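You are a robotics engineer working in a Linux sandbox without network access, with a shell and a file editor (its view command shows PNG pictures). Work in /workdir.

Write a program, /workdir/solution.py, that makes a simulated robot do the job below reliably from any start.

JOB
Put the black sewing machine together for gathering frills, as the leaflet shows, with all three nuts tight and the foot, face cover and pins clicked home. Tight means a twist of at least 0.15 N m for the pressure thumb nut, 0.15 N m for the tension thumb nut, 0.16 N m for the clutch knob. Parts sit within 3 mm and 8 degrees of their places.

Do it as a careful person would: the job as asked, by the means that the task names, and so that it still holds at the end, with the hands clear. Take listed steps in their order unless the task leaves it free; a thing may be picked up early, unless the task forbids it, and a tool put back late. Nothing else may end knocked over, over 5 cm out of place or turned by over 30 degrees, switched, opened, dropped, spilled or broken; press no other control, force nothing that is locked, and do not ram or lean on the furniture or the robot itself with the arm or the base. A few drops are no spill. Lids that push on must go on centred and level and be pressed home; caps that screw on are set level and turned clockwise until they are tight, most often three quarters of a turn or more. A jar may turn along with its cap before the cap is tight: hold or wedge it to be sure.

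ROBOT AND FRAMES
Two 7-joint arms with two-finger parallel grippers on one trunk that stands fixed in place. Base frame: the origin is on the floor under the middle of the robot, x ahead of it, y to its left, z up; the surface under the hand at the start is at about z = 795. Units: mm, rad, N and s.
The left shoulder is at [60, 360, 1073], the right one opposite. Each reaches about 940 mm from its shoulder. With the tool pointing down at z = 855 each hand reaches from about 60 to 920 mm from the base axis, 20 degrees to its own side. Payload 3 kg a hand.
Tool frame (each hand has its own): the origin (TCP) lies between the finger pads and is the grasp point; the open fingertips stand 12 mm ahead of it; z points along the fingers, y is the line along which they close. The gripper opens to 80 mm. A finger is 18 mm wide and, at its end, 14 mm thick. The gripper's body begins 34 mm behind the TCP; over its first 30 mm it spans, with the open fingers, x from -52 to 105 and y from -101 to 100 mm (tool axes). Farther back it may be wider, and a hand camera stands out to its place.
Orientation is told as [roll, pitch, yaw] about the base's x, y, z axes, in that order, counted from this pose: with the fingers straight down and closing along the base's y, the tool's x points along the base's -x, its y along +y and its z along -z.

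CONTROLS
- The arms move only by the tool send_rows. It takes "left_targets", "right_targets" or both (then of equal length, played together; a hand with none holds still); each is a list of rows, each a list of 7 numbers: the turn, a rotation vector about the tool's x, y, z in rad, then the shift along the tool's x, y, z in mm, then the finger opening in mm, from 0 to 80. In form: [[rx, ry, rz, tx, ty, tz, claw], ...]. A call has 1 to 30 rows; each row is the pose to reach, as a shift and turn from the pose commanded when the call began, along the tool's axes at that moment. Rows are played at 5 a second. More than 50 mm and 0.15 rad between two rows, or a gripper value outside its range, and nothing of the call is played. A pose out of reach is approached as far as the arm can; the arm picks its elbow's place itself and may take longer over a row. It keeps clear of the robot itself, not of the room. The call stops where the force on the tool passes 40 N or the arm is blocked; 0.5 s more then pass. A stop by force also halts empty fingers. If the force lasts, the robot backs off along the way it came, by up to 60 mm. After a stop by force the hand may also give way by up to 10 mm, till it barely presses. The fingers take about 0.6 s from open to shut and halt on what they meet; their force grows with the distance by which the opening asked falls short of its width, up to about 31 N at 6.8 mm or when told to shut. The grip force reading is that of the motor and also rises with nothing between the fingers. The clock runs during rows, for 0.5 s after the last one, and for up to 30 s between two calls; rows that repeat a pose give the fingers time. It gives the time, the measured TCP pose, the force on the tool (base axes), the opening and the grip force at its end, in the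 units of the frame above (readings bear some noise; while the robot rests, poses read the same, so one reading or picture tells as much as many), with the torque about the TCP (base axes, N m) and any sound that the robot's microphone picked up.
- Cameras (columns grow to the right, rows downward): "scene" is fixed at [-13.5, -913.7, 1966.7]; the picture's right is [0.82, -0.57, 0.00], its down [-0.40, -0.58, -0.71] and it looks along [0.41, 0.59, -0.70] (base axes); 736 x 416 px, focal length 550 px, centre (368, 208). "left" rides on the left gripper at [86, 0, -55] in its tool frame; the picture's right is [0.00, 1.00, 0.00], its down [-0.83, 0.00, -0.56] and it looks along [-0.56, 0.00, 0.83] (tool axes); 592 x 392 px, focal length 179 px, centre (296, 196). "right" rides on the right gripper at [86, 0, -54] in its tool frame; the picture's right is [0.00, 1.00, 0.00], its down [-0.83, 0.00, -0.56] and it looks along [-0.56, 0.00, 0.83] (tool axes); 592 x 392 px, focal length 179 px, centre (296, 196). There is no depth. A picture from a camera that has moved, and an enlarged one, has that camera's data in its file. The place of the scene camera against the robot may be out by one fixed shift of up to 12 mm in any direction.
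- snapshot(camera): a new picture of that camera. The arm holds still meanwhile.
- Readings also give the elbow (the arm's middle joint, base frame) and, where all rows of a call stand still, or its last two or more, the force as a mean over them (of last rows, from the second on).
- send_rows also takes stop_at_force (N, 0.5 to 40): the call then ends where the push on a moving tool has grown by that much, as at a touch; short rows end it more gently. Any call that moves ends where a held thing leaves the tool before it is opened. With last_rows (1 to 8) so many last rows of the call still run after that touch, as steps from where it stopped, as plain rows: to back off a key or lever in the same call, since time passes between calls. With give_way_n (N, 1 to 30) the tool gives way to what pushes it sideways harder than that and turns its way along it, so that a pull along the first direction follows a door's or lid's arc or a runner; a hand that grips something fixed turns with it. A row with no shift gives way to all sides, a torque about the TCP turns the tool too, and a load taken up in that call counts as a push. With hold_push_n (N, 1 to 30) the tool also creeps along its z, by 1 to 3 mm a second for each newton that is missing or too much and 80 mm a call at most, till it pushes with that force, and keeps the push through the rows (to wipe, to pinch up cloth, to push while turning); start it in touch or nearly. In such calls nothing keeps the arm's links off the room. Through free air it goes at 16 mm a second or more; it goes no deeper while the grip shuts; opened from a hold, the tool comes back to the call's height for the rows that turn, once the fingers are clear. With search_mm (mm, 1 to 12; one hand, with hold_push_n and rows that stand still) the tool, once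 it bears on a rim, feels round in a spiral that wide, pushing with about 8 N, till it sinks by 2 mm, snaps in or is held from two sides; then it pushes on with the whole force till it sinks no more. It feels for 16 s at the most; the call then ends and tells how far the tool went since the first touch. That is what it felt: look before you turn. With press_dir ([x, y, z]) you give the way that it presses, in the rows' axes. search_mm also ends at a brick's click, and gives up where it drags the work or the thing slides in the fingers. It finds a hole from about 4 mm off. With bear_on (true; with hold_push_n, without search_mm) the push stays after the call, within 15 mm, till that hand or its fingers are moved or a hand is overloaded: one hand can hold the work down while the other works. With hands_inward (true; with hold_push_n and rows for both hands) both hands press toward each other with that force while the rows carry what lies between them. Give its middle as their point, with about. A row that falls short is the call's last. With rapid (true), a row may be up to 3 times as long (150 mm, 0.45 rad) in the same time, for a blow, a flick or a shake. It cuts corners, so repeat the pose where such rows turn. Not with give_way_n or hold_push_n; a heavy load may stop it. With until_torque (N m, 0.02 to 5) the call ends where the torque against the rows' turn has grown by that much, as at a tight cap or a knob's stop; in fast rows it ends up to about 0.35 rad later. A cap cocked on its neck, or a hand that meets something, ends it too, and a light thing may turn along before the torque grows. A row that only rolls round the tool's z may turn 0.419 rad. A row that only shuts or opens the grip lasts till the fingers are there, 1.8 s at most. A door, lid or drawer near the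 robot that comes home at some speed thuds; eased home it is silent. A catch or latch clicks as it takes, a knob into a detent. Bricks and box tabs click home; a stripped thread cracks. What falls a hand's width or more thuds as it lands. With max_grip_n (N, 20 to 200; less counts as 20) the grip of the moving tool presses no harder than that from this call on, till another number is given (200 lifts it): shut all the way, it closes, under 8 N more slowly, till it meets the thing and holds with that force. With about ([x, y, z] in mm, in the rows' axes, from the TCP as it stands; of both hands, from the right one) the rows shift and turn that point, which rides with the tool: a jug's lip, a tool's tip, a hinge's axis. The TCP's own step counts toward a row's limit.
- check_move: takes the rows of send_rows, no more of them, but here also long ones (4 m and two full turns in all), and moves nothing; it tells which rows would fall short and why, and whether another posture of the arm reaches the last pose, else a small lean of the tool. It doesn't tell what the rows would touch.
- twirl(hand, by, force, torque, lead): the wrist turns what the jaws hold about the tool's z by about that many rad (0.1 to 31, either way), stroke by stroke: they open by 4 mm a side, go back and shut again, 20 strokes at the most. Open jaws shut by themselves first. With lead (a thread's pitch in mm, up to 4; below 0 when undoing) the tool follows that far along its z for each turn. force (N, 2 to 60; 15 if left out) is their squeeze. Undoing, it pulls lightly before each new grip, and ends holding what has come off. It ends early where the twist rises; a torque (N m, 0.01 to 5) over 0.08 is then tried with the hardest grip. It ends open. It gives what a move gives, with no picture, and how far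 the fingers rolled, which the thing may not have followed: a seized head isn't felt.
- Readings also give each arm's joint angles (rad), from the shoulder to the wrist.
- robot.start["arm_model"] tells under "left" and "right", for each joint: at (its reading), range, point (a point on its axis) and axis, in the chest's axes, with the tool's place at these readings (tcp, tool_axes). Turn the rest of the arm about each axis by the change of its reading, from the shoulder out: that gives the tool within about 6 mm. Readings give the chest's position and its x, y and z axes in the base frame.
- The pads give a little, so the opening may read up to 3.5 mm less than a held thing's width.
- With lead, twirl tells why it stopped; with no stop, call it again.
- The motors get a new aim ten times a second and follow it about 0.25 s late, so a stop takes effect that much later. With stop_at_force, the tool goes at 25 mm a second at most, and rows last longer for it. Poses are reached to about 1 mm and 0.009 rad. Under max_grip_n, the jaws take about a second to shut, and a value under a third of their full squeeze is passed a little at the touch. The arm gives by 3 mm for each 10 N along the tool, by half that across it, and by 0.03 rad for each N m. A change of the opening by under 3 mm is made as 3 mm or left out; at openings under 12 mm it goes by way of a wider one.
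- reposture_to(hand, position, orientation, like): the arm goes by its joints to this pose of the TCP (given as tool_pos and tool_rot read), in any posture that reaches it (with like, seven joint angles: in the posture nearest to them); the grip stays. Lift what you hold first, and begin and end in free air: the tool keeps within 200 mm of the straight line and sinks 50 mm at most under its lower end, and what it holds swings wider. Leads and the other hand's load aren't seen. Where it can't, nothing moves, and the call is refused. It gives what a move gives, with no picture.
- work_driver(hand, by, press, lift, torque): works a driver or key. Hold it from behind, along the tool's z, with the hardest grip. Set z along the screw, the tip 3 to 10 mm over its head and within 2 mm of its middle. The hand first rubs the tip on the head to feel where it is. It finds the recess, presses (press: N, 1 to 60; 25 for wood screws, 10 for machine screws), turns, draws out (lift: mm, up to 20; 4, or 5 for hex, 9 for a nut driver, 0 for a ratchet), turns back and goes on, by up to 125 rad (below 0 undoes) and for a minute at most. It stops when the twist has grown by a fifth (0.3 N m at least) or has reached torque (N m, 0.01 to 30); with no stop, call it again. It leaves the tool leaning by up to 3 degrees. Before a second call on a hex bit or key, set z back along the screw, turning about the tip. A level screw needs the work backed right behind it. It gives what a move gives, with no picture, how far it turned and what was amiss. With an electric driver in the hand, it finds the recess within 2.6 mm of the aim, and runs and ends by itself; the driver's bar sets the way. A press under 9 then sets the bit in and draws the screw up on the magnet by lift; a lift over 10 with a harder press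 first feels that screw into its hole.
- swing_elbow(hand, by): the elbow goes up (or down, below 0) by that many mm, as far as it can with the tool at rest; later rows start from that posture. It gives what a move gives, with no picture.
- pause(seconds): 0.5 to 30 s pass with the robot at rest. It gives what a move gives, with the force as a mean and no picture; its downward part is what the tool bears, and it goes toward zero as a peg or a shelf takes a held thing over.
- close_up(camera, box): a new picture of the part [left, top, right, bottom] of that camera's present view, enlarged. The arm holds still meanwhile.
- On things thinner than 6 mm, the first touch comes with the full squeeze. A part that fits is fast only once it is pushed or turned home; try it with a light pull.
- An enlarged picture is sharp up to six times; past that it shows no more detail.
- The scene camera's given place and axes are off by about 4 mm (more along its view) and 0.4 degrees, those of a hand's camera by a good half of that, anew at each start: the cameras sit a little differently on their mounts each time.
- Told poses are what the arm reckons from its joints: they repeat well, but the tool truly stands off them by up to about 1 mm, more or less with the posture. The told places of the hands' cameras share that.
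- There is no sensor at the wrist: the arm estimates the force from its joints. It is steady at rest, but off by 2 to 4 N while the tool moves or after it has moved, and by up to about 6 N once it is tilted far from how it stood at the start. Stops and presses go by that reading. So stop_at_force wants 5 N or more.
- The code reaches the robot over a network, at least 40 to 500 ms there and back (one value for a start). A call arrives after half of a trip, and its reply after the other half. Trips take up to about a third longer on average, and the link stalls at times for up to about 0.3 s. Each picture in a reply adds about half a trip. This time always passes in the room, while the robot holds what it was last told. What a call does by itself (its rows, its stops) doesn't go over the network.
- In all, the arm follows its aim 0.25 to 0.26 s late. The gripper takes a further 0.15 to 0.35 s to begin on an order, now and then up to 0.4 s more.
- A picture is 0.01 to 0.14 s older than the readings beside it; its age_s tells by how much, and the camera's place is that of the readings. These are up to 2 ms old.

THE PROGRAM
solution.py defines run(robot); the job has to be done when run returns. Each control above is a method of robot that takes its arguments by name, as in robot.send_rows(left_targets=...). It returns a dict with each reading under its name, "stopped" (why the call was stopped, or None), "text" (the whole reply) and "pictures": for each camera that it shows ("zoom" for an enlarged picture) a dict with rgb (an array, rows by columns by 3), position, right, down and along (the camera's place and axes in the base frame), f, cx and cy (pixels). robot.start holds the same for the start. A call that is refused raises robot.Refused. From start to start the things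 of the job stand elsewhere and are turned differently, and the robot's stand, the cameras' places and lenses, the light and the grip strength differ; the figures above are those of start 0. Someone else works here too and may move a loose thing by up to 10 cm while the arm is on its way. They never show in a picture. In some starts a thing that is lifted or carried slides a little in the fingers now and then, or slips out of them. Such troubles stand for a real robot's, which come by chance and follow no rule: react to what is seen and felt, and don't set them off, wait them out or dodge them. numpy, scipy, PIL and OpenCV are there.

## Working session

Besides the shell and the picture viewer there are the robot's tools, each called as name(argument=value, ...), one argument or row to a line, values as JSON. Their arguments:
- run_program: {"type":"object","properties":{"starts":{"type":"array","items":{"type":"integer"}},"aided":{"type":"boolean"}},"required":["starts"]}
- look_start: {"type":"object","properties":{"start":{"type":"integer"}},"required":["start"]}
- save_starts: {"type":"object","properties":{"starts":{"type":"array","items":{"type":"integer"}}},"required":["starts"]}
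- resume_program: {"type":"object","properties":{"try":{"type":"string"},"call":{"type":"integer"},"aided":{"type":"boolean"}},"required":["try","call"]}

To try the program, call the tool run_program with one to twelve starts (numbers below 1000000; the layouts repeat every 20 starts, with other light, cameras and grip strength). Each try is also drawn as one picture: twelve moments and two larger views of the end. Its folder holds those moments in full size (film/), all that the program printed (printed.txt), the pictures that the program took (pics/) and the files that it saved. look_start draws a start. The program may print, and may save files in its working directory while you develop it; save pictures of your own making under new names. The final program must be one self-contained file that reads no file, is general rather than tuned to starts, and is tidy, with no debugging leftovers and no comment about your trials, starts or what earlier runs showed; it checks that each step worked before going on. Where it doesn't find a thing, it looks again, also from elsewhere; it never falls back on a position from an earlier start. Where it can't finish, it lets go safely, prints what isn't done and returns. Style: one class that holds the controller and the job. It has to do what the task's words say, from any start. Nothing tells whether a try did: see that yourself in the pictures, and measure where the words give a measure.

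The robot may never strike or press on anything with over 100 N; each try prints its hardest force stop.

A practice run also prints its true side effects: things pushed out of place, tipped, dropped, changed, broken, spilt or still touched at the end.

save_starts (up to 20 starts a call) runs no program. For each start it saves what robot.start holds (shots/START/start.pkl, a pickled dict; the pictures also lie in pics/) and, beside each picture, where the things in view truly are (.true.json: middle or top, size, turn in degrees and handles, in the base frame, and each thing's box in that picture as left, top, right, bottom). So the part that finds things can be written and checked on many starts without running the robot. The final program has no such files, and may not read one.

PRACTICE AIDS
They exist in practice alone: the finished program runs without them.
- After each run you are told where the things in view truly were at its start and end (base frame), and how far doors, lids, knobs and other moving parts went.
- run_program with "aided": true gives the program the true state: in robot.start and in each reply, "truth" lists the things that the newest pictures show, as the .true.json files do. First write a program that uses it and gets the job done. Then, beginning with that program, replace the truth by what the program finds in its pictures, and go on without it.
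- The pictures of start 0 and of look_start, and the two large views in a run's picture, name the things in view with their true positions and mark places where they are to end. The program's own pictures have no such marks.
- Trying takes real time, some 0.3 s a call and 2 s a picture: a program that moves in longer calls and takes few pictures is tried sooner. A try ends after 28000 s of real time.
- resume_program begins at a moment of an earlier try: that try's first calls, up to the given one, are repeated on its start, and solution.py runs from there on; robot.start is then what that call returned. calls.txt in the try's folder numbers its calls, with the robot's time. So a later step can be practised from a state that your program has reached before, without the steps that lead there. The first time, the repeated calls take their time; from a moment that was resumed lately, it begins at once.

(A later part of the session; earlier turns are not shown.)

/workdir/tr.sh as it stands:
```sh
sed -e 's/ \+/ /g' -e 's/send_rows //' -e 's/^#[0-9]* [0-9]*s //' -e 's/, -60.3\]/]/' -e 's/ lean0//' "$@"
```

```bash
cd /workdir; cat src/f_plan.py
```

```text
    # ---------------------------------------------------------------- choosing how to carry a part

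    @staticmethod
    def width(name, hold):
        """How wide the part is between the fingers, across it or from end to end."""
        return KINDS[NAMES[name]]["size"][2] if abs(hold[2, 1]) > 0.7 else STEPS[name]["width"]

    def open_width(self, name, hold):
        return self.width(name, hold) + 14 + self.parts[name].get("spare", 0)

    def rolls(self, name):
        """Whether the part is a round one that lies on its side."""
        return "rolls" in KINDS[self.parts[name]["kind"]]

    def seat(self, name):
        return self.machine @ STEPS[name]["seat"]

    def plan_pick(self, hand, name, hold, spot=None):
        """How the hand gets this hold on the part, where it is or at the spot: cost, way and posture."""
        part = spot or self.parts[name]
        pose, grip = part["pose"], upright(part) @ hold
        if grip[2, 2] > (-0.45 if "of" in KINDS[part["kind"]] else -0.3):
            return np.inf, None, None
        turns = range(0, 360, KINDS[part["kind"]].get("period", 30 if grip[2, 2] < -0.99 else 15))
        from_front = part["kind"] == "foot" and grip[2, 2] > -0.54
        back = pose @ shift(-45, 0, 45) @ inv(pose) if from_front else shift(z=HOVER)
        ways = [[back @ pose @ turn(Z, angle) @ grip, pose @ turn(Z, angle) @ grip] for angle in turns]
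        skip = [name, "room", "tray"] + (["machine"] if self.on_bed(pose) else [])
        with self.supposing(**{name: part}):
            return self.choose(hand, ways, self.open_width(name, hold), skip)

    def plan_fit(self, hand, name, hold):
        """How the hand takes the part to its seat with this hold: cost, way and posture."""
        step, seat, ways = STEPS[name], self.seat(name), []
        for roll in step.get("rolls", ALL_ROUND):
            home = seat @ shift(z=step.get("ends", 0)) @ turn(Z, roll) @ hold
            if name == "foot":
                ways.append([seat @ shift(*offset) @ hold for offset in ((-70, 0, 22), (-45, 0, 0), (-5, 0, 0))])
            else:
                stroke = [home @ turn(Z, angle) for angle in (85, 170)] * step.get("screw", False)
                ways.append([shift(*seat[:3, 2] * (step["meets"] + 22 - step.get("ends", 0))) @ home, home, *stroke])
        with self.supposing(**{name: None}):
            return self.choose(hand, ways, step["width"] + 6, ["machine", *self.done], need=0)

    def takers(self, name, holds=None):
        """The hands and holds that can take the part to its seat, each with its cost, the best first."""
        takers = [(self.plan_fit(hand, name, hold)[0] + self.doubt[hand], hand, hold)
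                  for hand in HANDS for hold in holds or STEPS[name]["grasps"]]
        return ranked(takers)[:4]

    def givers(self, name):
        """The hands and holds that can take the standing part away from where it is, the best first."""
        tip, givers = KINDS[NAMES[name]]["tip"], []
        for leans in ((0,), (15, -15), (30, -30), (45, -45), (-55,)):
            holds = [grasp(tip + 9 * np.sin(np.radians(abs(lean))) * (tip < 9), lean) for lean in leans]
            if name == "cover":
                holds = [turn(Z, angle) @ hold for hold in holds for angle in range(0, 180, 30)]
            if name in ("plate", "foot") and leans[0]:
                holds += [shift(z=tip) @ turn(X, side) @ shift(z=-tip) @ hold for hold in holds for side in (-10, 10)]
            givers += [(self.plan_pick(hand, name, hold)[0] + self.doubt[hand] + abs(leans[0]) / 30, hand, hold)
                       for hand in HANDS for hold in holds]
            if min(givers, key=cheapest)[0] < 7 and (leans[0] or name != "foot"):
                break
        if min(givers, key=cheapest)[0] > 12:
            givers += [(self.plan_pick(hand, name, hold)[0] + 3, hand, hold)
                       for hand in HANDS for hold in self.awkward_holds(hand, name)]
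        return ranked(givers)

    def breed(self, hand, name, claw, shape, vectors=((0, 0, 0),)):
        """Breeds poses of the tool on the part, each with a posture, till hand and arm have the most room.

        Shape makes such poses, and their merit, of a yaw, two leans and a rise. They need room when shifted by each vector.
        """
        low, high = self.arms[hand]["limits"]
        bounds = np.array([(0, -70, -35, 0), (360, 45, 35, 6)])
        genes = np.c_[self.random.uniform(*bounds, (1500, 4)), self.seeds(1500) + (0, 1, 0, -1, 0, 0, 0)]
        for scatter in 0.85 ** np.arange(20):
            own, q = np.clip(genes[:, :4], *bounds), genes[:, 4:]
            holds, merit = shape(*own.T)
            for vector in vectors:
                tools = shift(*vector) @ self.parts[name]["pose"] @ holds
                q, good = self.solve(hand, tools, q, 12)
                merit = np.min([2 * self.box_gap(*self.hand_balls(hand, tools, fingers=False), self.obstacles()),
                                3 * self.box_gap(*self.hand_balls(hand, tools, claw), self.obstacles([name, "room", "tray"])),
                                self.gap(hand, q, with_hand=False), 2 * self.slack(hand, tools) + 2,
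                                200 * np.minimum(q - low, high - q).min(1) - 12, np.where(good, merit, -50)], axis=0)
            best = np.argsort(-merit)[:40]
            genes = np.c_[own, q][best]
            noise = self.random.normal(0, (15, 8, 4, 1, *[0.3] * 7), (280, 11))
            genes = np.r_[genes, np.tile(genes, (7, 1)) + scatter * noise]
        best = best[merit[best] > 6][::10]
        self.found[hand] += list(q[best])
        return holds[best]

    def awkward_holds(self, hand, name):
        """Holds that lean every way, for a part in a tight place."""
        model, half = KINDS[NAMES[name]], STEPS[name]["width"] / 2
        height, lowest = model["size"][2], model["tip"] if name in ("plate", "cover", "wheel") else 0.5

        def shape(yaw, lean, side, rise):
            across, along = np.sin(np.radians(np.abs((side, lean))))
            tip = np.maximum((half + 13) * across + 7 * along + lowest, height - 18) + rise
            holds = leaning(np.round(yaw / 180) * 180 if name in ("plate", "foot") else yaw, lean, side, tip)
            return holds, np.minimum(6 * (height - tip - half * across) - 12, 25 - np.maximum(abs(side) / 3, abs(side) - 2))

        return self.breed(hand, name, 2 * half + 14, shape)

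    def free_spots(self, name, kind):
        """Where the part, standing or lying as this kind, has room, the middle between the arms first."""
        places = plane(self.machine @ shift(0, -60, TABLE), (225, 500), 25).reshape(-1, 3)
        radius = np.hypot(*KINDS[kind]["size"][:2])
        keep_free = [box(*spans, self.machine) for spans in WORKING_ROOM]
        room = self.box_gap(places[:, None] + 5 * Z, radius, self.obstacles([name, "room"]) + keep_free)
        cost = np.linalg.norm(places[:, :2] - (430, 0), axis=1) + 6 * np.maximum(0, 70 - room)
        cost[(room < 25) | (apply(inv(self.machine), places)[:, 0] < radius - 230)] = np.inf
        for place in self.shunned:
            cost[np.linalg.norm(places - place, axis=1) < radius + 50] = np.inf
        spots = []
        for k in np.argsort(cost)[:np.isfinite(cost).sum()]:
            if len(spots) < 10 and all(np.linalg.norm(places[k] - spot) > 60 for spot in spots):
                spots.append(places[k])
        poses = [shift(*spot) @ turn(Z, yaw) for spot in spots for yaw in range(0, KINDS[kind].get("period", 1), 45)]
        return [placed(kind, pose) for pose in [self.machine @ spot for spot in BED_SPOTS] * (kind == "foot") + poses]

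    def parking_spot(self, hand):
        """A free spot at which the hand can put down what it holds, standing if that can be."""
        name, hold = self.held[hand]
        for kind in [NAMES[name]] + toppled(name):
            best = np.inf, None
            for spot in self.free_spots(name, kind):
                best = min(best, (self.plan_pick(hand, name, hold, spot)[0], spot), key=cheapest)
                if best[0] < 4:
                    break
            if best[1]:
                return best[1]
        raise RuntimeError("there is no room to put it down")

    def plan_relay(self, name, kind, takers, givers, limit=np.inf):
        """The hand, hold and spot by which the part gets to where one of the takers can have it as this kind."""
        best = limit, None
        for spot in self.free_spots(name, kind) if takers and givers else []:
            onward = min(fit + self.plan_pick(hand, name, hold, spot)[0] for fit, hand, hold in takers)
            for cost, hand, hold in givers[:8]:
                if cost + onward < best[0]:
                    there = self.plan_pick(hand, name, hold, spot)[0] / 2
                    best = min(best, (cost + there + onward, (hand, hold, spot)), key=cheapest)
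            if best[1] and best[0] < givers[0][0] + takers[0][0] + 8:
                break
        return best[1]

    def plan_direct(self, name, takers):
        """The cost of the best way straight to the seat, and its hand and hold."""
        return min(((fit + self.plan_pick(hand, name, hold)[0], (hand, hold, None)) for fit, hand, hold in takers),
                   key=cheapest, default=(np.inf, None))

    def plan_standing(self, name):
        """The hand and hold that take the part on, and the spot where it is to be taken anew, if it must be."""
        takers = self.takers(name)
        cost, direct = self.plan_direct(name, takers)
        awkward = takers and cost > takers[0][0] + 7
        return awkward and self.plan_relay(name, NAMES[name], takers, self.givers(name), cost) or cost < np.inf and direct

    @staticmethod
    def lying_hold(part, lean, yaw=0, aside=0):
        """A hold on a toppled part that keeps the lowest corner of the fingers off the ground."""
        tip = max(KINDS[part["kind"]]["tip"], 0.5 + 9 * np.sin(np.radians(abs(lean))))
        return inv(upright(part)) @ turn(Z, yaw) @ shift(aside) @ grasp(tip, lean)

    def plan_toppled(self, name):
        """The same for a part that lies. A pin goes straight to its socket; the others are stood up first."""
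        part, kind = self.parts[name], self.parts[name]["kind"]
        holds = [self.lying_hold(part, lean, yaw)
                 for yaw in (0, 90, 180, 270) for lean in ((0,) if kind == "lying pin" else (30, 18, 0, -20, -42, -52))]
        givers = ranked((self.plan_pick(hand, name, hold)[0] + self.doubt[hand], hand, hold) for hand in HANDS for hold in holds)
        if kind == "lying pin":
            takers = self.takers(name, [shift(z=16) @ hold for hold in holds[::2]])
            cost, plan = self.plan_direct(name, takers)
            plan = cost < 16 and plan
        else:
            takers = self.takers(name) + [(6, hand, grasp(KINDS[NAMES[name]]["tip"])) for hand in HANDS]
            plan = self.plan_relay(name, NAMES[name], takers, [giver for giver in givers if giver[2][2, 2] < -0.55], 30)
            takers = [(0, hand, hold) for hand in HANDS for hold in holds if hold[2, 2] < -0.7]
        return plan or self.plan_relay(name, kind, takers, givers) or self.rolls(name) and self.plan_askew(name, takers)

    def plan_askew(self, name, takers):
        """A relay for a round part that lies in a tight place: taken near an end, or askew so that the fingers turn it.

        The map then shows the part as it will be between the fingers.
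        """
        part, options = self.parts[name], []
        half, radius, _ = KINDS[part["kind"]]["size"]
        end = max(0, half - 12)
        for along, skew in product({0, -end, end}, (0, -18, 18, -36, 36, -54, 54, -70, 70)):
            spot = dict(part, pose=part["pose"] @ shift(along) @ turn(Z, skew), spare=50 * np.sin(np.radians(skew)) ** 2)
            for hand, lean in product(HANDS, (0, -20, 20, -35, 35, -50, 50)):
                hold = self.lying_hold(part, lean, aside=np.sign(lean) * max(0, 9.5 - radius))
                cost = self.plan_pick(hand, name, hold, spot)[0] + abs(lean) / 12 + abs(skew) / 20 + abs(along) / 20
                options.append((cost, hand, hold, spot))
        for *giver, spot in ranked(options)[:3]:
            if plan := self.plan_relay(name, part["kind"], takers, [giver]):
                self.parts[name] = spot
                return plan
        return None

    def plan(self, name):
        return self.plan_toppled(name) if self.parts[name]["kind"] in toppled(name) else self.plan_standing(name)

    def plan_drag(self, hand, touch, name, vector):
        """How the shut fingers come to this touch on the part and draw it by the vector: cost, way and posture."""
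        tool = self.parts[name]["pose"] @ touch
        return self.choose(hand, [[shift(z=HOVER) @ tool, tool, shift(*vector) @ tool]], 0, [name, "room", "tray"])

    def way_into_the_open(self, name):
        """The hand, its touch and the vector by which a part that cannot be taken is dragged to where it can.

        The fingers touch its top, or the ground behind it if it can roll.
        """
        part, options = self.parts[name], []
        x, y, height = KINDS[part["kind"]]["size"]

        def shape(yaw, lean, side, _):
            touches = shift(*point) @ leaning(yaw, lean, side, 0 * yaw)
            corners = np.clip(-5 * touches[:, 2, :2], -1, 1) * (8, 12)
            return touches @ [shift(*-corner) for corner in corners], 30 - np.hypot(lean, side) / 3

        for vector in np.vstack([rim(length, 0, 12)[:, :3] for length in (45, 75, 105, 135)]):
            course = part["pose"][:3, 3] + 9 * Z + np.outer((0.3, 0.65, 1), vector)
            way = vector @ part["pose"][:3, :3]
            point = -way / np.abs(way[:2] / (x + 20, y + 20)).max() if self.rolls(name) else height * Z
            balls = np.vstack([course, apply(part["pose"], point + 12 * Z)]), [min(x, y)] * 3 + [12]
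            if self.box_gap(balls[0][None], balls[1], self.obstacles([name, "room"]))[0] > 0:
                spot = placed("disc", shift(*vector) @ part["pose"])
                cost = min(self.plan_pick(hand, name, grasp(5, lean), spot)[0] for hand in HANDS for lean in (0, -20, -40))
                options.append((cost + np.linalg.norm(vector) / 20 + np.hypot(*point[:2]) / 10, vector, point))
        for _, vector, point in ranked(options)[:5]:
            vector = vector + np.hypot(*point[:2]) * unit(vector)
            for hand in sorted(HANDS, key=lambda hand: -self.slack(hand, part["pose"] @ grasp(0))):
                for touch in self.breed(hand, name, 0, shape, (vector, 0 * vector)):
                    if self.plan_drag(hand, touch, name, vector)[0] < np.inf:
                        return hand, touch, name, vector
        return None

    def blocker(self, name):
        """The loose part close by without which the hands could get at this one."""
        apart = {neighbour: np.linalg.norm((part["pose"] - self.parts[name]["pose"])[:3, 3])
                 for neighbour, part in self.loose().items() if neighbour != name and part["kind"] in LOOSE}
        for neighbour in sorted(apart, key=apart.get)[:2]:
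            with self.supposing(**{neighbour: None}):
                if apart[neighbour] < 140 and self.plan(name):
                    return neighbour
        return None

    def troublesome(self, name):
        """Whether the part stands in the hands' way to the foot's seat, or will be hard to get at later."""
        if name == "foot":
            return False
        hold, seat = STEPS["foot"]["grasps"][0], self.seat("foot")
        balls = self.hand_balls("left", [seat @ shift(x, 0, 0) @ hold for x in (-45, -25, -5)], 20, load=False)
        if self.box_gap(*balls, [self.part_box(self.parts[name])]).min() < 8:
            return True
        earlier = list(STEPS)[:list(STEPS).index(name)]
        with self.supposing(**{step: placed(NAMES[step], self.seat(step)) for step in earlier}):
            later = self.givers(name)
        return not later or later[0][0] > 7 and self.givers(name)[0][0] < later[0][0] - 2
```

```bash
cd /workdir; cat src/g_hands.py
```

```text
    # ---------------------------------------------------------------- taking and putting down

    def sight(self, hand, name, reach):
        """The part as the hand's camera sees it within so far of its place in the map, and the view."""
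        kind, pose = self.parts[name]["kind"], self.parts[name]["pose"]
        x, y, z = KINDS[kind]["size"]
        view = self.shoot(hand, apply(pose, (0, 0, 0.7 * z)), 2 * (max(x, y) + reach) + 10 + z / 2)
        guesses = [pose] + [found for _, found in self.scan(view, kind, pose, (reach, reach))[:2]]
        found = [self.settle(view, kind, guess)[1] for guess in guesses]
        scores = self.likeness(view, kind, found)
        if scores.max() < (0.45 if self.rolls(name) else 0.3):
            self.lose(name)
            raise RuntimeError("it is not where it was")
        turns = [found[scores.argmax()] @ turn(Z, angle) for angle in range(0, 360, KINDS[kind].get("period", 360))]
        pose = max(turns, key=lambda way: way[:3, 0] @ pose[:3, 0])
        return dict(self.parts[name], pose=pose, score=scores.max(), eye=view["pose"][:3, 3]), view

    def locate(self, hand, name):
        """Puts a part with clear edges right in the map by a look from as straight above as the hand can get."""
        if self.rolls(name):
            return
        here, eye = self.tool(hand), self.eye(hand)
        aside = (self.parts[name]["pose"] - eye)[:3, 3] * (1, 1, 0)
        looks = [shift(*aside * share) @ shift(z=rise) @ here for share in (1, 0.8, 0.6, 0.4, 0.2) for rise in (0, 40)]
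        look = next((look for look in looks if self.in_picture(look @ self.lens[hand], name) and self.may_go(hand, look)), None)
        if look is not None:
            self.exits[hand].append(here)
            self.move(hand, look)
        if not self.hidden(self.eye(hand), name):
            self.parts[name] = self.sight(hand, name, 8 if self.parts[name]["kind"] == "pin" else 25)[0]
        if look is not None:
            self.move(hand, self.exits[hand].pop())

    def inspect(self, name):
        """Puts a round part that lies right in the map by a look from straight above: from aslant its patch misleads."""
        place = self.parts[name]["pose"][:3, 3]
        for slant in (0, 0.15, 0.3):
            for hand in sorted(HANDS, key=lambda hand: -self.slack(hand, shift(*place) @ DOWN)):
                offsets = [height * (Z + slant * self.homeward(hand, place)) for height in (190, 270, 350)]
                if self.face(hand, place, [offset for offset in offsets if not self.hidden(shift(*place + offset), name)]):
                    self.parts[name] = dict(self.sight(hand, name, 30)[0], spare=0)
                    return

    def hidden(self, eye, name):
        """Whether the machine stands between the part's top and a camera at this pose."""
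        part = self.parts[name]
        ray = np.linspace(part["pose"][:3, 3] + max(8, KINDS[part["kind"]]["size"][2]) * Z, eye[:3, 3], 60)
        return self.box_gap(ray[None], 0, self.fixed["machine"])[0] < 3

    def in_picture(self, eye, name):
        """Whether a hand's camera at this pose has the whole of the part in its picture."""
        part = self.parts[name]
        x, y, z = apply(inv(eye), part["pose"][:3, 3])
        margin = min(30, max(KINDS[part["kind"]]["size"][:2])) + 8
        return abs(x) + margin < 1.5 * z and abs(y) + margin < z and not self.hidden(eye, name)

    def lose(self, name):
        self.refuted.append(self.parts.pop(name))
        self.last_seen.setdefault(name, self.refuted[-1]["pose"])

    @staticmethod
    def shade(view, pose):
        """How light a reel's thread is beside its upper flange."""
        toward = unit((view["pose"] - pose)[:3, 3] * (1, 1, 0))
        sides = np.array([apply(turn(Z, angle), toward) for angle in range(-40, 41, 10)])
        thread, flange = (np.nanmedian(sample(view, pose[:3, 3] + radius * sides + np.reshape(heights, (-1, 1, 1)) * Z))
                          for radius, heights in ((14.5, (15, 20, 25, 30)), (12, (42,))))
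        return thread / flange

    def bring(self, hand, planner, *arguments):
        """Takes the hand to the start of a way that the planner finds for it, and gives that way."""
        for _ in range(3):
            _, way, q = planner(hand, *arguments)
            if way is not None and self.travel(hand, q):
                self.exits[hand] = [way[0]]
                return way
            if way is not None:
                self.bar(hand, q)
        raise RuntimeError(f"the {hand} arm has no free way there")

    def pick(self, hand, name, hold):
        """Takes the part with this hold and lifts it."""
        self.withdraw(hand)
        self.grip(hand, self.open_width(name, hold))
        over, goal = self.bring(hand, self.plan_pick, name, hold)
        back, planned = (over - goal)[:3, 3], self.parts[name]["pose"]
        shows = abs(back @ Z) > 0.9 * np.linalg.norm(back) and not self.rolls(name)
        if shows:
            self.locate(hand, name)
        goal = self.parts[name]["pose"] @ inv(planned) @ goal
        if np.linalg.norm((goal - over)[:3, 3] + back) > 6:
            raise RuntimeError("it has been moved")
        self.move(hand, shift(*0.45 * back) @ goal)
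        if shows and NAMES[name] != "pin" and not self.hidden(self.eye(hand), name):
            self.look_again(hand, name, hold)
        self.reach(hand, shift(*3 * unit(back)) @ goal, 4, stop_at_force=10)
        tips = apply(goal, 12 * Z)
        low = tips[2] - 9 * abs(goal[2, 0]) < self.ground("case", tips)[2, 3] + 1.5
        if not self.slide(hand, -(3 + 2 * low) * unit(back), 0.7, stop_at_force=6) or low:
            self.slide(hand, 0.9 * unit(back))
        if abs(self.grip(hand, 0) - self.width(name, hold)) > 4:
            self.grip(hand, self.open_width(name, hold))
            self.refuted.append(self.parts[name])
            self.lose(name)
            raise RuntimeError("the fingers did not get it")
        part, slip = self.parts[name], untwist(inv(goal) @ self.tool(hand)) * (0, 1, 0, 1, 0, 1)
        self.take(hand, name, hold @ twist(slip))
        if not self.slide(hand, 10 * Z, 4, stop_at_force=22):
            self.release(hand, part, Z)
            self.lose(name)
            raise RuntimeError("it does not come up")
        self.move(hand, self.exits[hand].pop(), 15)

    def look_again(self, hand, name, hold):
        """Checks by a second look, from aslant, that the part is still there and as high as was thought."""
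        first, (second, view) = self.parts[name], self.sight(hand, name, 12)
        apart = (second["pose"] - first["pose"])[:3, 3]
        if np.linalg.norm(apart) > 3.5:
            steep, slant = (ray / ray[2] for ray in (part["eye"] - part["pose"][:3, 3] for part in (first, second)))
            rise = apart @ (steep - slant) / ((steep - slant) @ (steep - slant))
            rise = np.clip(rise, self.machine[2, 3] + TABLE - first["pose"][2, 3], 15)
            agree = np.linalg.norm(apart - rise * (steep - slant)) < 3.5
            if not agree or abs(rise) > 1.5:
                self.parts[name] = dict(first, pose=shift(*rise * steep) @ first["pose"]) if agree else second
                self.refuted += [second] * (not agree)
                raise RuntimeError("it is not quite where it seemed to be")
        if name == "reel 1" and "felt 2" in self.done and first["kind"] == "reel" and hold[2, 2] < -0.99:
            first["shade"] = self.shade(view, second["pose"])
            if first["shade"] > self.parts.get("reel 2", {}).get("shade", 0.34):
                self.swap_reels()
                raise RuntimeError("this is the lighter reel")

    def swap_reels(self):
        reels = {name: self.parts.pop(name) for name in ("reel 1", "reel 2") if name in self.parts}
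        self.parts.update({"reel 2" if name == "reel 1" else "reel 1": part for name, part in reels.items()})

    def take(self, hand, name, hold):
        """Enters in the map that the hand has the part, in this hold."""
        self.taken[name] = self.parts.pop(name, None)
        self.held[hand], self.pinch[hand] = (name, hold), self.now[hand + "_opening"]
        edges = KINDS[NAMES[name]]["edges"][0][::3, :3]
        points = apply(inv(hold), np.vstack([edges, edges * (1, 1, 0)]))
        self.load[hand] = np.c_[points, np.full(len(points), 10 if name == "wheel" else 4)]

    def carried(self, hand):
        """The pose of the part that the hand holds."""
        return self.tool(hand) @ inv(self.held[hand][1])

    def let_go(self, hand, part):
        """Enters in the map where the hand's part now is, or with None that it is lost."""
        self.last_seen[self.held[hand][0]] = self.carried(hand)
        name, _ = self.held.pop(hand)
        self.load[hand] = np.zeros((0, 4))
        if part:
            self.parts[name] = part

    def release(self, hand, part, out):
        """Opens the fingers round the part, enters it in the map and draws the hand out this way."""
        name, hold = self.held[hand]
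        self.let_go(hand, part)
        self.grip(hand, self.width(name, hold) + (5 if name in ("case", "bobbin") else 9))
        self.slide(hand, 12 * out, 4)
        self.withdraw(hand)

    def put_down(self, hand, spot):
        name, hold = self.held[hand]
        _, goal = self.bring(hand, self.plan_pick, name, hold, spot)
        self.reach(hand, shift(z=35) @ goal, 15)
        if not self.slide(hand, -23 * Z, 3, stop_at_force=8):
            self.shunned.append(spot["pose"][:3, 3])
            raise RuntimeError("something stands where it was to be put")
        self.slide(hand, -16 * Z, 1, stop_at_force=6)
        there = self.carried(hand) @ inv(upright(spot))
        pose = shift(*there[:2, 3], spot["pose"][2, 3]) @ turn(Z, np.degrees(roll_pitch_yaw(there)[2]))
        self.release(hand, dict(spot, pose=pose), Z)
        self.locate(hand, name)

    def drag(self, hand, touch, name, vector):
        """Draws the part along the ground with the shut fingers, which press on its top or rake it."""
        self.withdraw(hand)
        self.grip(hand, 0)
        self.bring(hand, self.plan_drag, touch, name, vector)
        self.locate(hand, name)
        part = self.parts[name]
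        self.reach(hand, shift(z=7) @ part["pose"] @ touch, 6, stop_at_force=10)
        self.slide(hand, -11 * Z, 0.7, stop_at_force=6)
        self.exits[hand] = [shift(*vector) @ self.exits[hand][0]]
        if self.rolls(name):
            self.slide(hand, 1.5 * Z)
            self.slide(hand, vector, 4, stop_at_force=20)
            vector = vector - np.linalg.norm(apply(touch, 12 * Z)[:2]) * unit(vector) / 2
        else:
            self.slide(hand, vector, 4, hold_push_n=5, press_dir=(-self.tool(hand)[2, :3]).tolist())
        self.parts[name] = dict(part, pose=shift(*vector) @ part["pose"])
        self.withdraw(hand)
        self.locate(hand, name)

    # ---------------------------------------------------------------- fitting

    def way_out(self, name):
        return -self.seat(name)[:3, 0] if name == "foot" else self.seat(name)[:3, 2]

    def depth(self, hand):
        """How far the held part still is from its seat, along its way in."""
        name = self.held[hand][0]
        return (self.carried(hand) - self.seat(name))[:3, 3] @ self.way_out(name)

    def approach(self, hand, name, hold):
        """Brings the hand before the part's seat, and gives its way in."""
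        way = self.bring(hand, self.plan_fit, name, hold)
        if name == "foot":
            self.exits[hand].append(way.pop(1))
            self.move(hand, self.exits[hand][-1])
        return way

    def fit(self, hand, way):
        """Puts the held part on its seat by this way, makes it fast there and lets go."""
        name, _ = self.held[hand]
        step, out = STEPS[name], self.way_out(name)
        self.heard = ""
        self.insert(hand, shift(*out * (step["meets"] + 5 - step.get("ends", 0))) @ way[1])
        if name == "plate":
            self.press(hand, -out, 9, 16, circle=2.8)
        if step.get("screw"):
            self.screw(hand)
        if step.get("click") and name != "foot":
            self.click(hand, -out)
        if name == "foot":
            self.release(hand, None, out)
            self.push_foot_home(hand, way)
        else:
            self.done.append(name)
            self.release(hand, placed(NAMES[name], self.seat(name)), out)
        if not step.get("screw") and not step.get("click"):
            self.check_seat(hand, name)

    def insert(self, hand, before):
        """Feels the held part into its hole or onto its stud, from this pose of the tool and from beside it."""
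        name = self.held[hand][0]
        step, out = STEPS[name], self.way_out(name)
        ends = step.get("ends", 0)
        aim = ends - (0 if step.get("drop") or name == "foot" else 3)
        across = self.seat(name)[:3, 1]
        for aside in (0 * across, -across, across, np.cross(out, across), np.cross(across, out)):
            if self.depth(hand) > step["meets"]:
                self.reach(hand, shift(*1.6 * aside) @ before, 15)
            for search in (0, 3, 5)[:2 if aside.any() else 3]:
                if search:
                    self.press(hand, -out, 10, search_mm=search)
                if self.depth(hand) > aim + 0.5 and "snap" not in self.heard:
                    self.slide(hand, -out * (self.depth(hand) - aim), 1.5, stop_at_force=9)
                if self.depth(hand) < ends + step.get("play", 2.5) or "snap" in self.heard:
                    return
            self.slide(hand, out * (step["meets"] + 5 - self.depth(hand)), 4)
        raise RuntimeError("it does not go in")

    def click(self, hand, way):
        """Presses until the catch is heard, at last a little deeper than the arm's sense of force asks."""
        for force, deeper in ((26, 0), (30, 0), (30, 1.5), (30, 2.5)):
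            self.press(hand, way, force, 12)
            if deeper and "snap" not in self.heard:
                self.slide(hand, deeper * way, 0.5)
            if "snap" in self.heard:
                return
        raise RuntimeError("it did not click home")

    def screw(self, hand):
        """Turns the held nut until it is tight, and tries that with a firm grip. One that binds early is undone."""
        name, hold = self.held[hand]
        turned = 0
        for _ in range(9):
            twirled = self.call("twirl", hand, by=12.5, force=15, torque=0.25, lead=1.0)
            turned += twirled["fingers rolled"]
            depth, there = self.depth(hand), inv(self.seat(name)) @ self.carried(hand)
            due = shift(z=max(0, STEPS[name]["ends"] - turned / (2 * np.pi))) @ turn(Z, np.degrees(roll_pitch_yaw(there)[2]))
            self.claw[hand] = twirled[hand + "_opening"]
            if np.linalg.norm((there - due)[:3, 3]) > 1.2:
                self.move(hand, self.seat(name) @ due @ hold, 1.5, stop_at_force=10)
            if "rose" in str(twirled["stopped"]):
                self.grip(hand, 0)
                if self.play(hand, [(0, 0, 0.012 * k, 0, 0, 0) for k in range(1, 26)], until_torque=0.2):
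                    continue
                if turned > 22 or depth < 3 or name in self.resumed:
                    return
                self.call("twirl", hand, by=-turned - 7, force=30, lead=-1.0)
                break
        self.grip(hand, 0)
        raise RuntimeError("it does not get tight")

    def push_foot_home(self, hand, way):
        """Pushes the foot, which sits loosely on its peg, with the shut fingers until it clicks."""
        ahead = -self.way_out("foot")
        self.grip(hand, 0)
        self.exits[hand] = [way[0], shift(*-40 * ahead) @ way[1]]
        self.move(hand, self.exits[hand][-1])
        self.reach(hand, shift(*-17 * ahead - Z) @ way[1], 15)
        self.slide(hand, 15 * ahead, 1.5, stop_at_force=10)
        self.click(hand, ahead)
        self.parts["foot"] = placed("foot", self.seat("foot"))
        self.done.append("foot")
        self.withdraw(hand)

    def seen_seated(self, hand, name, depth):
        """Whether the hand's camera shows the part on its seat, or so far before it at the most."""
        step, kind = STEPS[name], NAMES[name]
        seat = self.seat(name) @ turn(Z, step.get("rolls", (0,))[0])
        view = self.shoot(hand, apply(seat, 5 * Z), 2 * max(KINDS[kind]["size"]) + 25 + depth)
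        offsets = [shift(x, y, z) for x, y, _ in plane(np.eye(4), (1.5, 1.5), 0.5).reshape(-1, 3) for z in np.arange(-3.5, depth, 0.5)]
        return self.likeness(view, kind, seat @ offsets).max() > step.get("plainness", 0.28)

    def check_seat(self, hand, name):
        """Looks whether the part has stayed on its seat. Its step is open again if it is found loose.

        The plate, which may lie cocked in its opening, is then taken anew from there.
        """
        if self.seen_seated(hand, name, STEPS[name].get("play", 2.5) + 2) or self.doubted.count(name) > 2:
            return
        self.doubted.append(name)
        self.done.remove(name)
        if name == "plate":
            self.parts[name] = placed(name, self.seat(name) @ turn(Z, STEPS[name]["rolls"][0]))
            return
        seated = self.parts.pop(name)
        self.attempt(self.look_round, name)
        if any(twin not in self.parts for twin in NAMES if NAMES[twin] == NAMES[name] and twin not in self.done):
            self.parts[name] = seated
            self.done.append(name)

    def resume(self, name):
        """Goes on with a part that slipped out before its seat, if it is there; one to be made fast is felt for."""
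        step = STEPS[name]
        del self.last_seen[name]
        for _, hand, hold in self.takers(name)[:1]:
            self.withdraw(hand)
            self.grip(hand, step["width"] + 8)
            way = self.approach(hand, name, hold)
            if step.get("screw") or step.get("click"):
                self.move(hand, way[1], 3, stop_at_force=8)
                if abs(self.grip(hand, 0) - step["width"]) < 2.5:
                    self.resumed.add(name)
                    self.take(hand, name, hold)
                    self.fit(hand, way)
                else:
                    self.grip(hand, step["width"] + 8)
            elif self.seen_seated(hand, name, step["meets"]):
                self.parts[name] = placed(NAMES[name], self.seat(name))
                self.done.append(name)
```

```bash
cd /workdir; cat src/h_job.py; cat drop2.py; cat dr.sh
```

```text
    # ---------------------------------------------------------------- the job

    def search(self, name):
        """Looks for a part that is not in the map: among what is new, on its seat, a pin in its cup, then everywhere."""
        last = self.last_seen.get(name)
        self.look_round(name)
        if name in self.parts and self.parts[name]["score"] > 0.55:
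            return
        if last is not None and self.over_seat(name, last):
            self.resume(name)
        elif name not in self.parts and (self.taken.get(name) or {}).get("kind") == "pin":
            self.parts[name], self.taken[name] = self.taken[name], None
        elif name not in self.parts:
            self.search_everywhere(name, last)

    def search_everywhere(self, name, last):
        places = [apply(self.machine, (x, y, TABLE)) for _, x, y in SECOND_SURVEY + SURVEY]
        if last is not None:
            last = np.r_[last[:2, 3], places[0][2]]
            places = [last] + sorted(places, key=lambda place: np.linalg.norm(place - last))
        for height, slant, scatter in ((430, 0, 0), (300, 150, 60)):
            for k, place in enumerate(places + self.random.normal(0, (scatter, scatter, 0), (len(places), 3))):
                self.look_over(HANDS[bool(place[1] < 40)], place, height, slant, name)
                self.place_tray()
                if name in self.parts and self.parts[name]["score"] > 0.6 - 0.04 * k:
                    return
        raise LookupError(f"the {name} was not found")

    def advance(self, name):
        """Does the next thing that the part needs."""
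        if self.held:
            holder = next(iter(self.held))
            self.put_down(holder, self.parking_spot(holder))
        elif name not in self.parts:
            self.search(name)
        else:
            if self.rolls(name) and not self.on_bed(self.parts[name]["pose"]):
                self.inspect(name)
            self.take_on(name)

    def take_on(self, name):
        """Takes the part to its seat, or else nearer to being taken there."""
        if plan := self.plan(name):
            hand, hold, spot = plan
            self.pick(hand, name, hold)
            if spot:
                self.put_down(hand, spot)
            else:
                self.fit(hand, self.approach(hand, name, hold))
        elif (neighbour := self.blocker(name)) and self.make_room(neighbour):
            return
        elif self.parts[name]["score"] > 0.6 and (way := self.way_into_the_open(name)):
            self.drag(*way)
        else:
            self.lose(name)
            raise RuntimeError("no arm can take it to its seat")

    def make_room(self, name):
        """Moves a part that would be in the way, or hard to get at, to a better place; tells whether it could."""
        with self.supposing(**dict.fromkeys(self.loose())):
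            takers = self.takers(name)
        self.shunned.append(self.parts[name]["pose"][:3, 3])
        relay = self.plan_relay(name, NAMES[name], takers, self.givers(name))
        if relay:
            self.pick(relay[0], name, relay[1])
            self.put_down(relay[0], relay[2])
        return bool(relay)

    def attempt(self, action, *arguments):
        """Tells whether the action went through."""
        try:
            action(*arguments)
        except (RuntimeError, ValueError, self.robot.Refused) as trouble:
            print(*arguments, "-", trouble)
            return False
        return True

    def assemble(self):
        for action in (self.find_machine, self.calibrate, self.find_leaflet, self.survey):
            if not any(self.attempt(action) for _ in range(3)):
                raise LookupError("the machine and its parts could not be surveyed")
        for name in STEPS:
            if name in self.parts and not self.held and self.troublesome(name):
                self.attempt(self.make_room, name)
        for name in STEPS:
            for _ in range(40):
                if name not in self.done:
                    self.attempt(self.advance, name)
            if name not in self.done:
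                raise LookupError(f"the {name} could not be fitted")

    def clear_hand(self, hand):
        """Puts down what the hand holds, or lets go of it where it is stuck, and takes the arm away."""
        if hand in self.held and not any(self.attempt(self.advance, self.held[hand][0]) for _ in range(3) if hand in self.held):
            if hand in self.held:
                self.release(hand, None, -self.tool(hand)[:3, 2])
        self.withdraw(hand)
        self.park(hand)

    def work(self):
        try:
            self.assemble()
        except LookupError as failure:
            print("Giving up:", failure)
        for hand in sorted(HANDS, key=lambda hand: hand not in self.held):
            any(self.attempt(self.clear_hand, hand) for _ in range(3))
        left = [name for name in STEPS if name not in self.done]
        print("Not done: " + ", ".join(left) if left else "The machine is put together.")


def run(robot):
    SewingMachineJob(robot).work()
class Drop(Dev):
    armed=False
    def approach(s,hand,name,hold):
        if s.armed:
            _,way,q=s.plan_fit(hand,name,hold); s.withdraw(hand); s.park(other(hand))
            path=s.route(hand,q,True) or s.route(hand,q,False)
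            L=np.r_[0,np.cumsum([np.abs(b-a).max() for a,b in zip(path,path[1:])])]; u=s.rng.uniform(0.25,1.0)*L[-1]
            for k,(a,b) in enumerate(zip(path,path[1:])):
                if L[k]<u: s.run_joints(hand,a,a+(b-a)*min(1,(u-L[k])/(L[k+1]-L[k])),True)
            P=s.carried(hand); s.armed=False; s.let_go(hand,None); s.grip(hand,s.pinch[hand]+12); s.robot.pause(seconds=1)
            s.say('== dropped',name,s.M(P)); raise RuntimeError('dropped')
        return super().approach(hand,name,hold) if name[:3]=='pin' else None
    def fit(s,hand,way):
        name=s.held[hand][0]
        if name[:3]=='pin': super().fit(hand,way)
        s.ok=True
        if hand in s.held: s.put_down(hand,s.parking_spot(hand))
    def resume(s,name): del s.last_seen[name]; s.say('>> would resume'); s.ok=True; s.done.append(name)
    def inspect(s,name):
        s.notes=[]
        try: super().inspect(name)
        finally: s.say('   inspect',name in s.parts and s.M(s.parts[name]['pose']),*s.notes)
    def plan_askew(s,name,takers):
        a=s.parts[name]['pose']; r=super().plan_askew(name,takers); s.say('   askew',bool(r),(untwist(inv(a)@s.parts[name]['pose'])*57.3)[2].round()); return r
def run(robot):
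    J=begin(Drop,robot,0); J.rng=rng=np.random.default_rng(int(robot.start['right_tool_pos'][0]*10+robot.start['left_tool_pos'][1]*100))
    J.find_machine(); J.calibrate(); J.find_leaflet(); J.survey(); t0=time.time()
    names=['pin 1','pin 2']+list(rng.permutation(['long_spring','reel 1','pressure_nut','short_spring','tension_nut','knob','felt 1','cover','washer','bobbin','disc 1','case','plate']))
    for name in map(str,names):
        if time.time()-t0>1000: break
        J.doing=name; t1=time.time()
        try:
            J.ok=False; J.armed=True
            for _ in range(20):
                if not J.ok or J.held: J.attempt(J.advance,name)
                if time.time()-t1>500: break
            J.say('== RESULT',name,J.ok,round(time.time()-t1))
            if not J.ok and name not in J.done: J.done.append(name)
        except LookupError as e:
            J.say('== RESULT',name,'LOST'); J.done.append(name)
    for h in HANDS: J.attempt(J.clear_hand,h)
for f in "$@"; do echo "=== $f"; sh tr.sh runs/$f/trace.txt | sed -E 's/\(([-0-9.]+) ([-0-9.]+) ([-0-9.]+)\|[^)]*\)/(\3)/g; s/!! advance [a-z_]+( [12])? RuntimeError/!!/; s/([0-9])\.[0-9]([],])/\1\2/g' | grep -v '^>> search' | cut -c1-150; done
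```

```bash
cd /workdir; ls runs | tail -30; cat iss.sh; sh iss.sh 028_start243 028_start252 028_start256 | cut -c1-170 | head -90
```

```text
025_start231
025_start235
025_start236
025_start237
026_start220
026_start223
026_start224
026_start230
026_start231
026_start235
027_start223
027_start235
028_start241
028_start243
028_start246
028_start249
028_start252
028_start253
028_start254
028_start256
028_start258
028_start259
029_start252
029_start256
030_start231
030_start241
030_start243
030_start247
030_start252
030_start256
for f in "$@"; do echo "== $f"; sh tr.sh runs/$f/trace.txt | grep -E "${PAT:-!!|>>|GAVE|REFUSED|make_room|survey|S5\(|Error}" | sed -E 's/\(([-0-9.]+) ([-0-9.]+) ([-0-9.]+)\|[^)]*\)/(\3)/g' | awk '{ if (length($0)>300) print substr($0,1,200) " ... " substr($0,length($0)-90); else print }' | uniq -c | sed 's/^ *1 //'; done
== 028_start243
survey [638.9 -80. 800.5] missing [] low {}
make_room bobbin
>> no relay
make_room reel 2
>> drag bobbin l [149.2, 86.8] [38. 65. 0.] [185.0, 150.1, -60.3] [0.96 1.2 0d] [0.94 1.2 1d]
!! advance pin 1 RuntimeError it slipped out of the fingers
>> search pin 1 [105.4, 125.9, 144.9]
>> found lying pin [125.9, 115.6] 0.54 
!! advance pin 1 RuntimeError no arm can take it to its seat
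>> search pin 1 [105.4, 125.9, 144.9]
>> found lying pin [125.4, 116.1] 0.51 
!! advance pin 1 RuntimeError no arm can take it to its seat
>> search pin 1 [105.4, 125.9, 144.9]
>> found pin [147.6, 295.5, -51.1] 0.63 
!! advance pin 1 RuntimeError the fingers did not get it
>> search pin 1 [105.4, 125.9, 144.9]
!! advance pin 1 LookupError the pin 1 was not found
>> end 14 wall 2823 cpu 347
== 028_start252
survey [439. -29.4 800.8] missing [] low {}
make_room reel 1
!! advance plate RuntimeError it is not where it was
>> search plate [-193.8, 272.0]
>> found plate [-168.7, 349.5] 0.9 
!! advance plate RuntimeError it slipped out of the fingers
>> search plate [168.9, -44.8, 273.9]
>> found plate [186.5, -46.4] 0.86 
!! advance long_spring RuntimeError it is not where it was
>> search long_spring [154.9, -37.5]
>> found lying long_spring [130.8, -186.2] 0.56 
!! advance long_spring RuntimeError it is not quite where it seemed to be
!! advance long_spring RuntimeError it is not where it was
>> search long_spring [207.9, -52.3, -53.8]
>> found lying long_spring [196.3, -62.7] 0.57 
!! advance long_spring RuntimeError it is not quite where it seemed to be
!! advance long_spring RuntimeError it is not where it was
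>> search long_spring [207.9, -52.3, -53.8]
>> found lying long_spring [195.6, -65.5] 0.57 
!! advance long_spring RuntimeError it has been moved
!! advance long_spring RuntimeError it is not quite where it seemed to be
      2 !! advance long_spring RuntimeError it has been moved
>> right the arm was blocked; the commanded pose is now the [195.5, -68.0, -1.2]
      2 !! advance long_spring RuntimeError it is not quite where it seemed to be
!! advance long_spring RuntimeError it has been moved
!! advance long_spring RuntimeError it is not quite where it seemed to be
!! advance long_spring RuntimeError it has been moved
!! advance long_spring RuntimeError it is not quite where it seemed to be
      4 !! advance long_spring RuntimeError it has been moved
!! advance long_spring RuntimeError it is not where it was
>> search long_spring [208.9, -51.9, -54.3]
>> found lying long_spring [197.0, -62.5] 0.58 
!! advance long_spring RuntimeError it is not quite where it seemed to be
!! advance long_spring RuntimeError it has been moved
>> end 9 wall 2273 cpu 405
== 028_start256
survey [639. 71. 800.2] missing [] low {}
>> seen_seated plate False
>> doubted plate UNDONE
>> seen_seated plate False
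>> doubted plate UNDONE
>> seen_seated plate False
>> doubted plate UNDONE
>> seen_seated plate False
 REFUSED reposture_to it found no way there; nothing right [-0.29 0.98 1.43 2.05 -1.99 1.66 1.77] [-0.86 -0.44 1.43 1.97 -0.58 1.26 1.24]
!! advance cover RuntimeError it is not where it was
>> search cover [-68.4, 467.7]
>> found cover [-107.6, 433.2] 0.9 
!! advance pin 2 RuntimeError it slipped out of the fingers
>> search pin 2 [41.8, -11.0, 218.6]
>> found lying pin [231.1, 71.5] 0.73 
>> drag pin 2 l [231.1, 71.5] [-52. 91. 0.] False [0.81 1.2 8d]
!! advance pin 2 RuntimeError it is not where it was
>> search pin 2 [41.8, -11.0, 218.6]
>> found lying pin [231.2, 71.1] 0.73 
>> drag pin 2 l [231.2, 71.1] [-52. 91. 0.] False [0.88 0.3 0d]
!! advance pin 2 RuntimeError it is not where it was
>> search pin 2 [41.8, -11.0, 218.6]
>> found lying pin [230.4, 72.5] 0.73 
>> drag pin 2 l [230.4, 72.5] [-52. 91. 0.] False [0.88 0.7 0d]
!! advance pin 2 RuntimeError it is not where it was
>> search pin 2 [41.8, -11.0, 218.6]
>> found lying pin [228.9, 73.3] 0.73 
>> drag pin 2 l [228.9, 73.3] [-52. 91. 0.] False [0.88 0.7 0d]
!! advance pin 2 RuntimeError it is not where it was
>> search pin 2 [41.8, -11.0, 218.6]
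>> found lying pin [226.4, 77.7] 0.73 
>> drag pin 2 l [226.4, 77.7] [-37. 65. 0.] False [0.88 0.6 0d]
!! advance pin 2 RuntimeError it is not where it was
>> search pin 2 [41.8, -11.0, 218.6]
```

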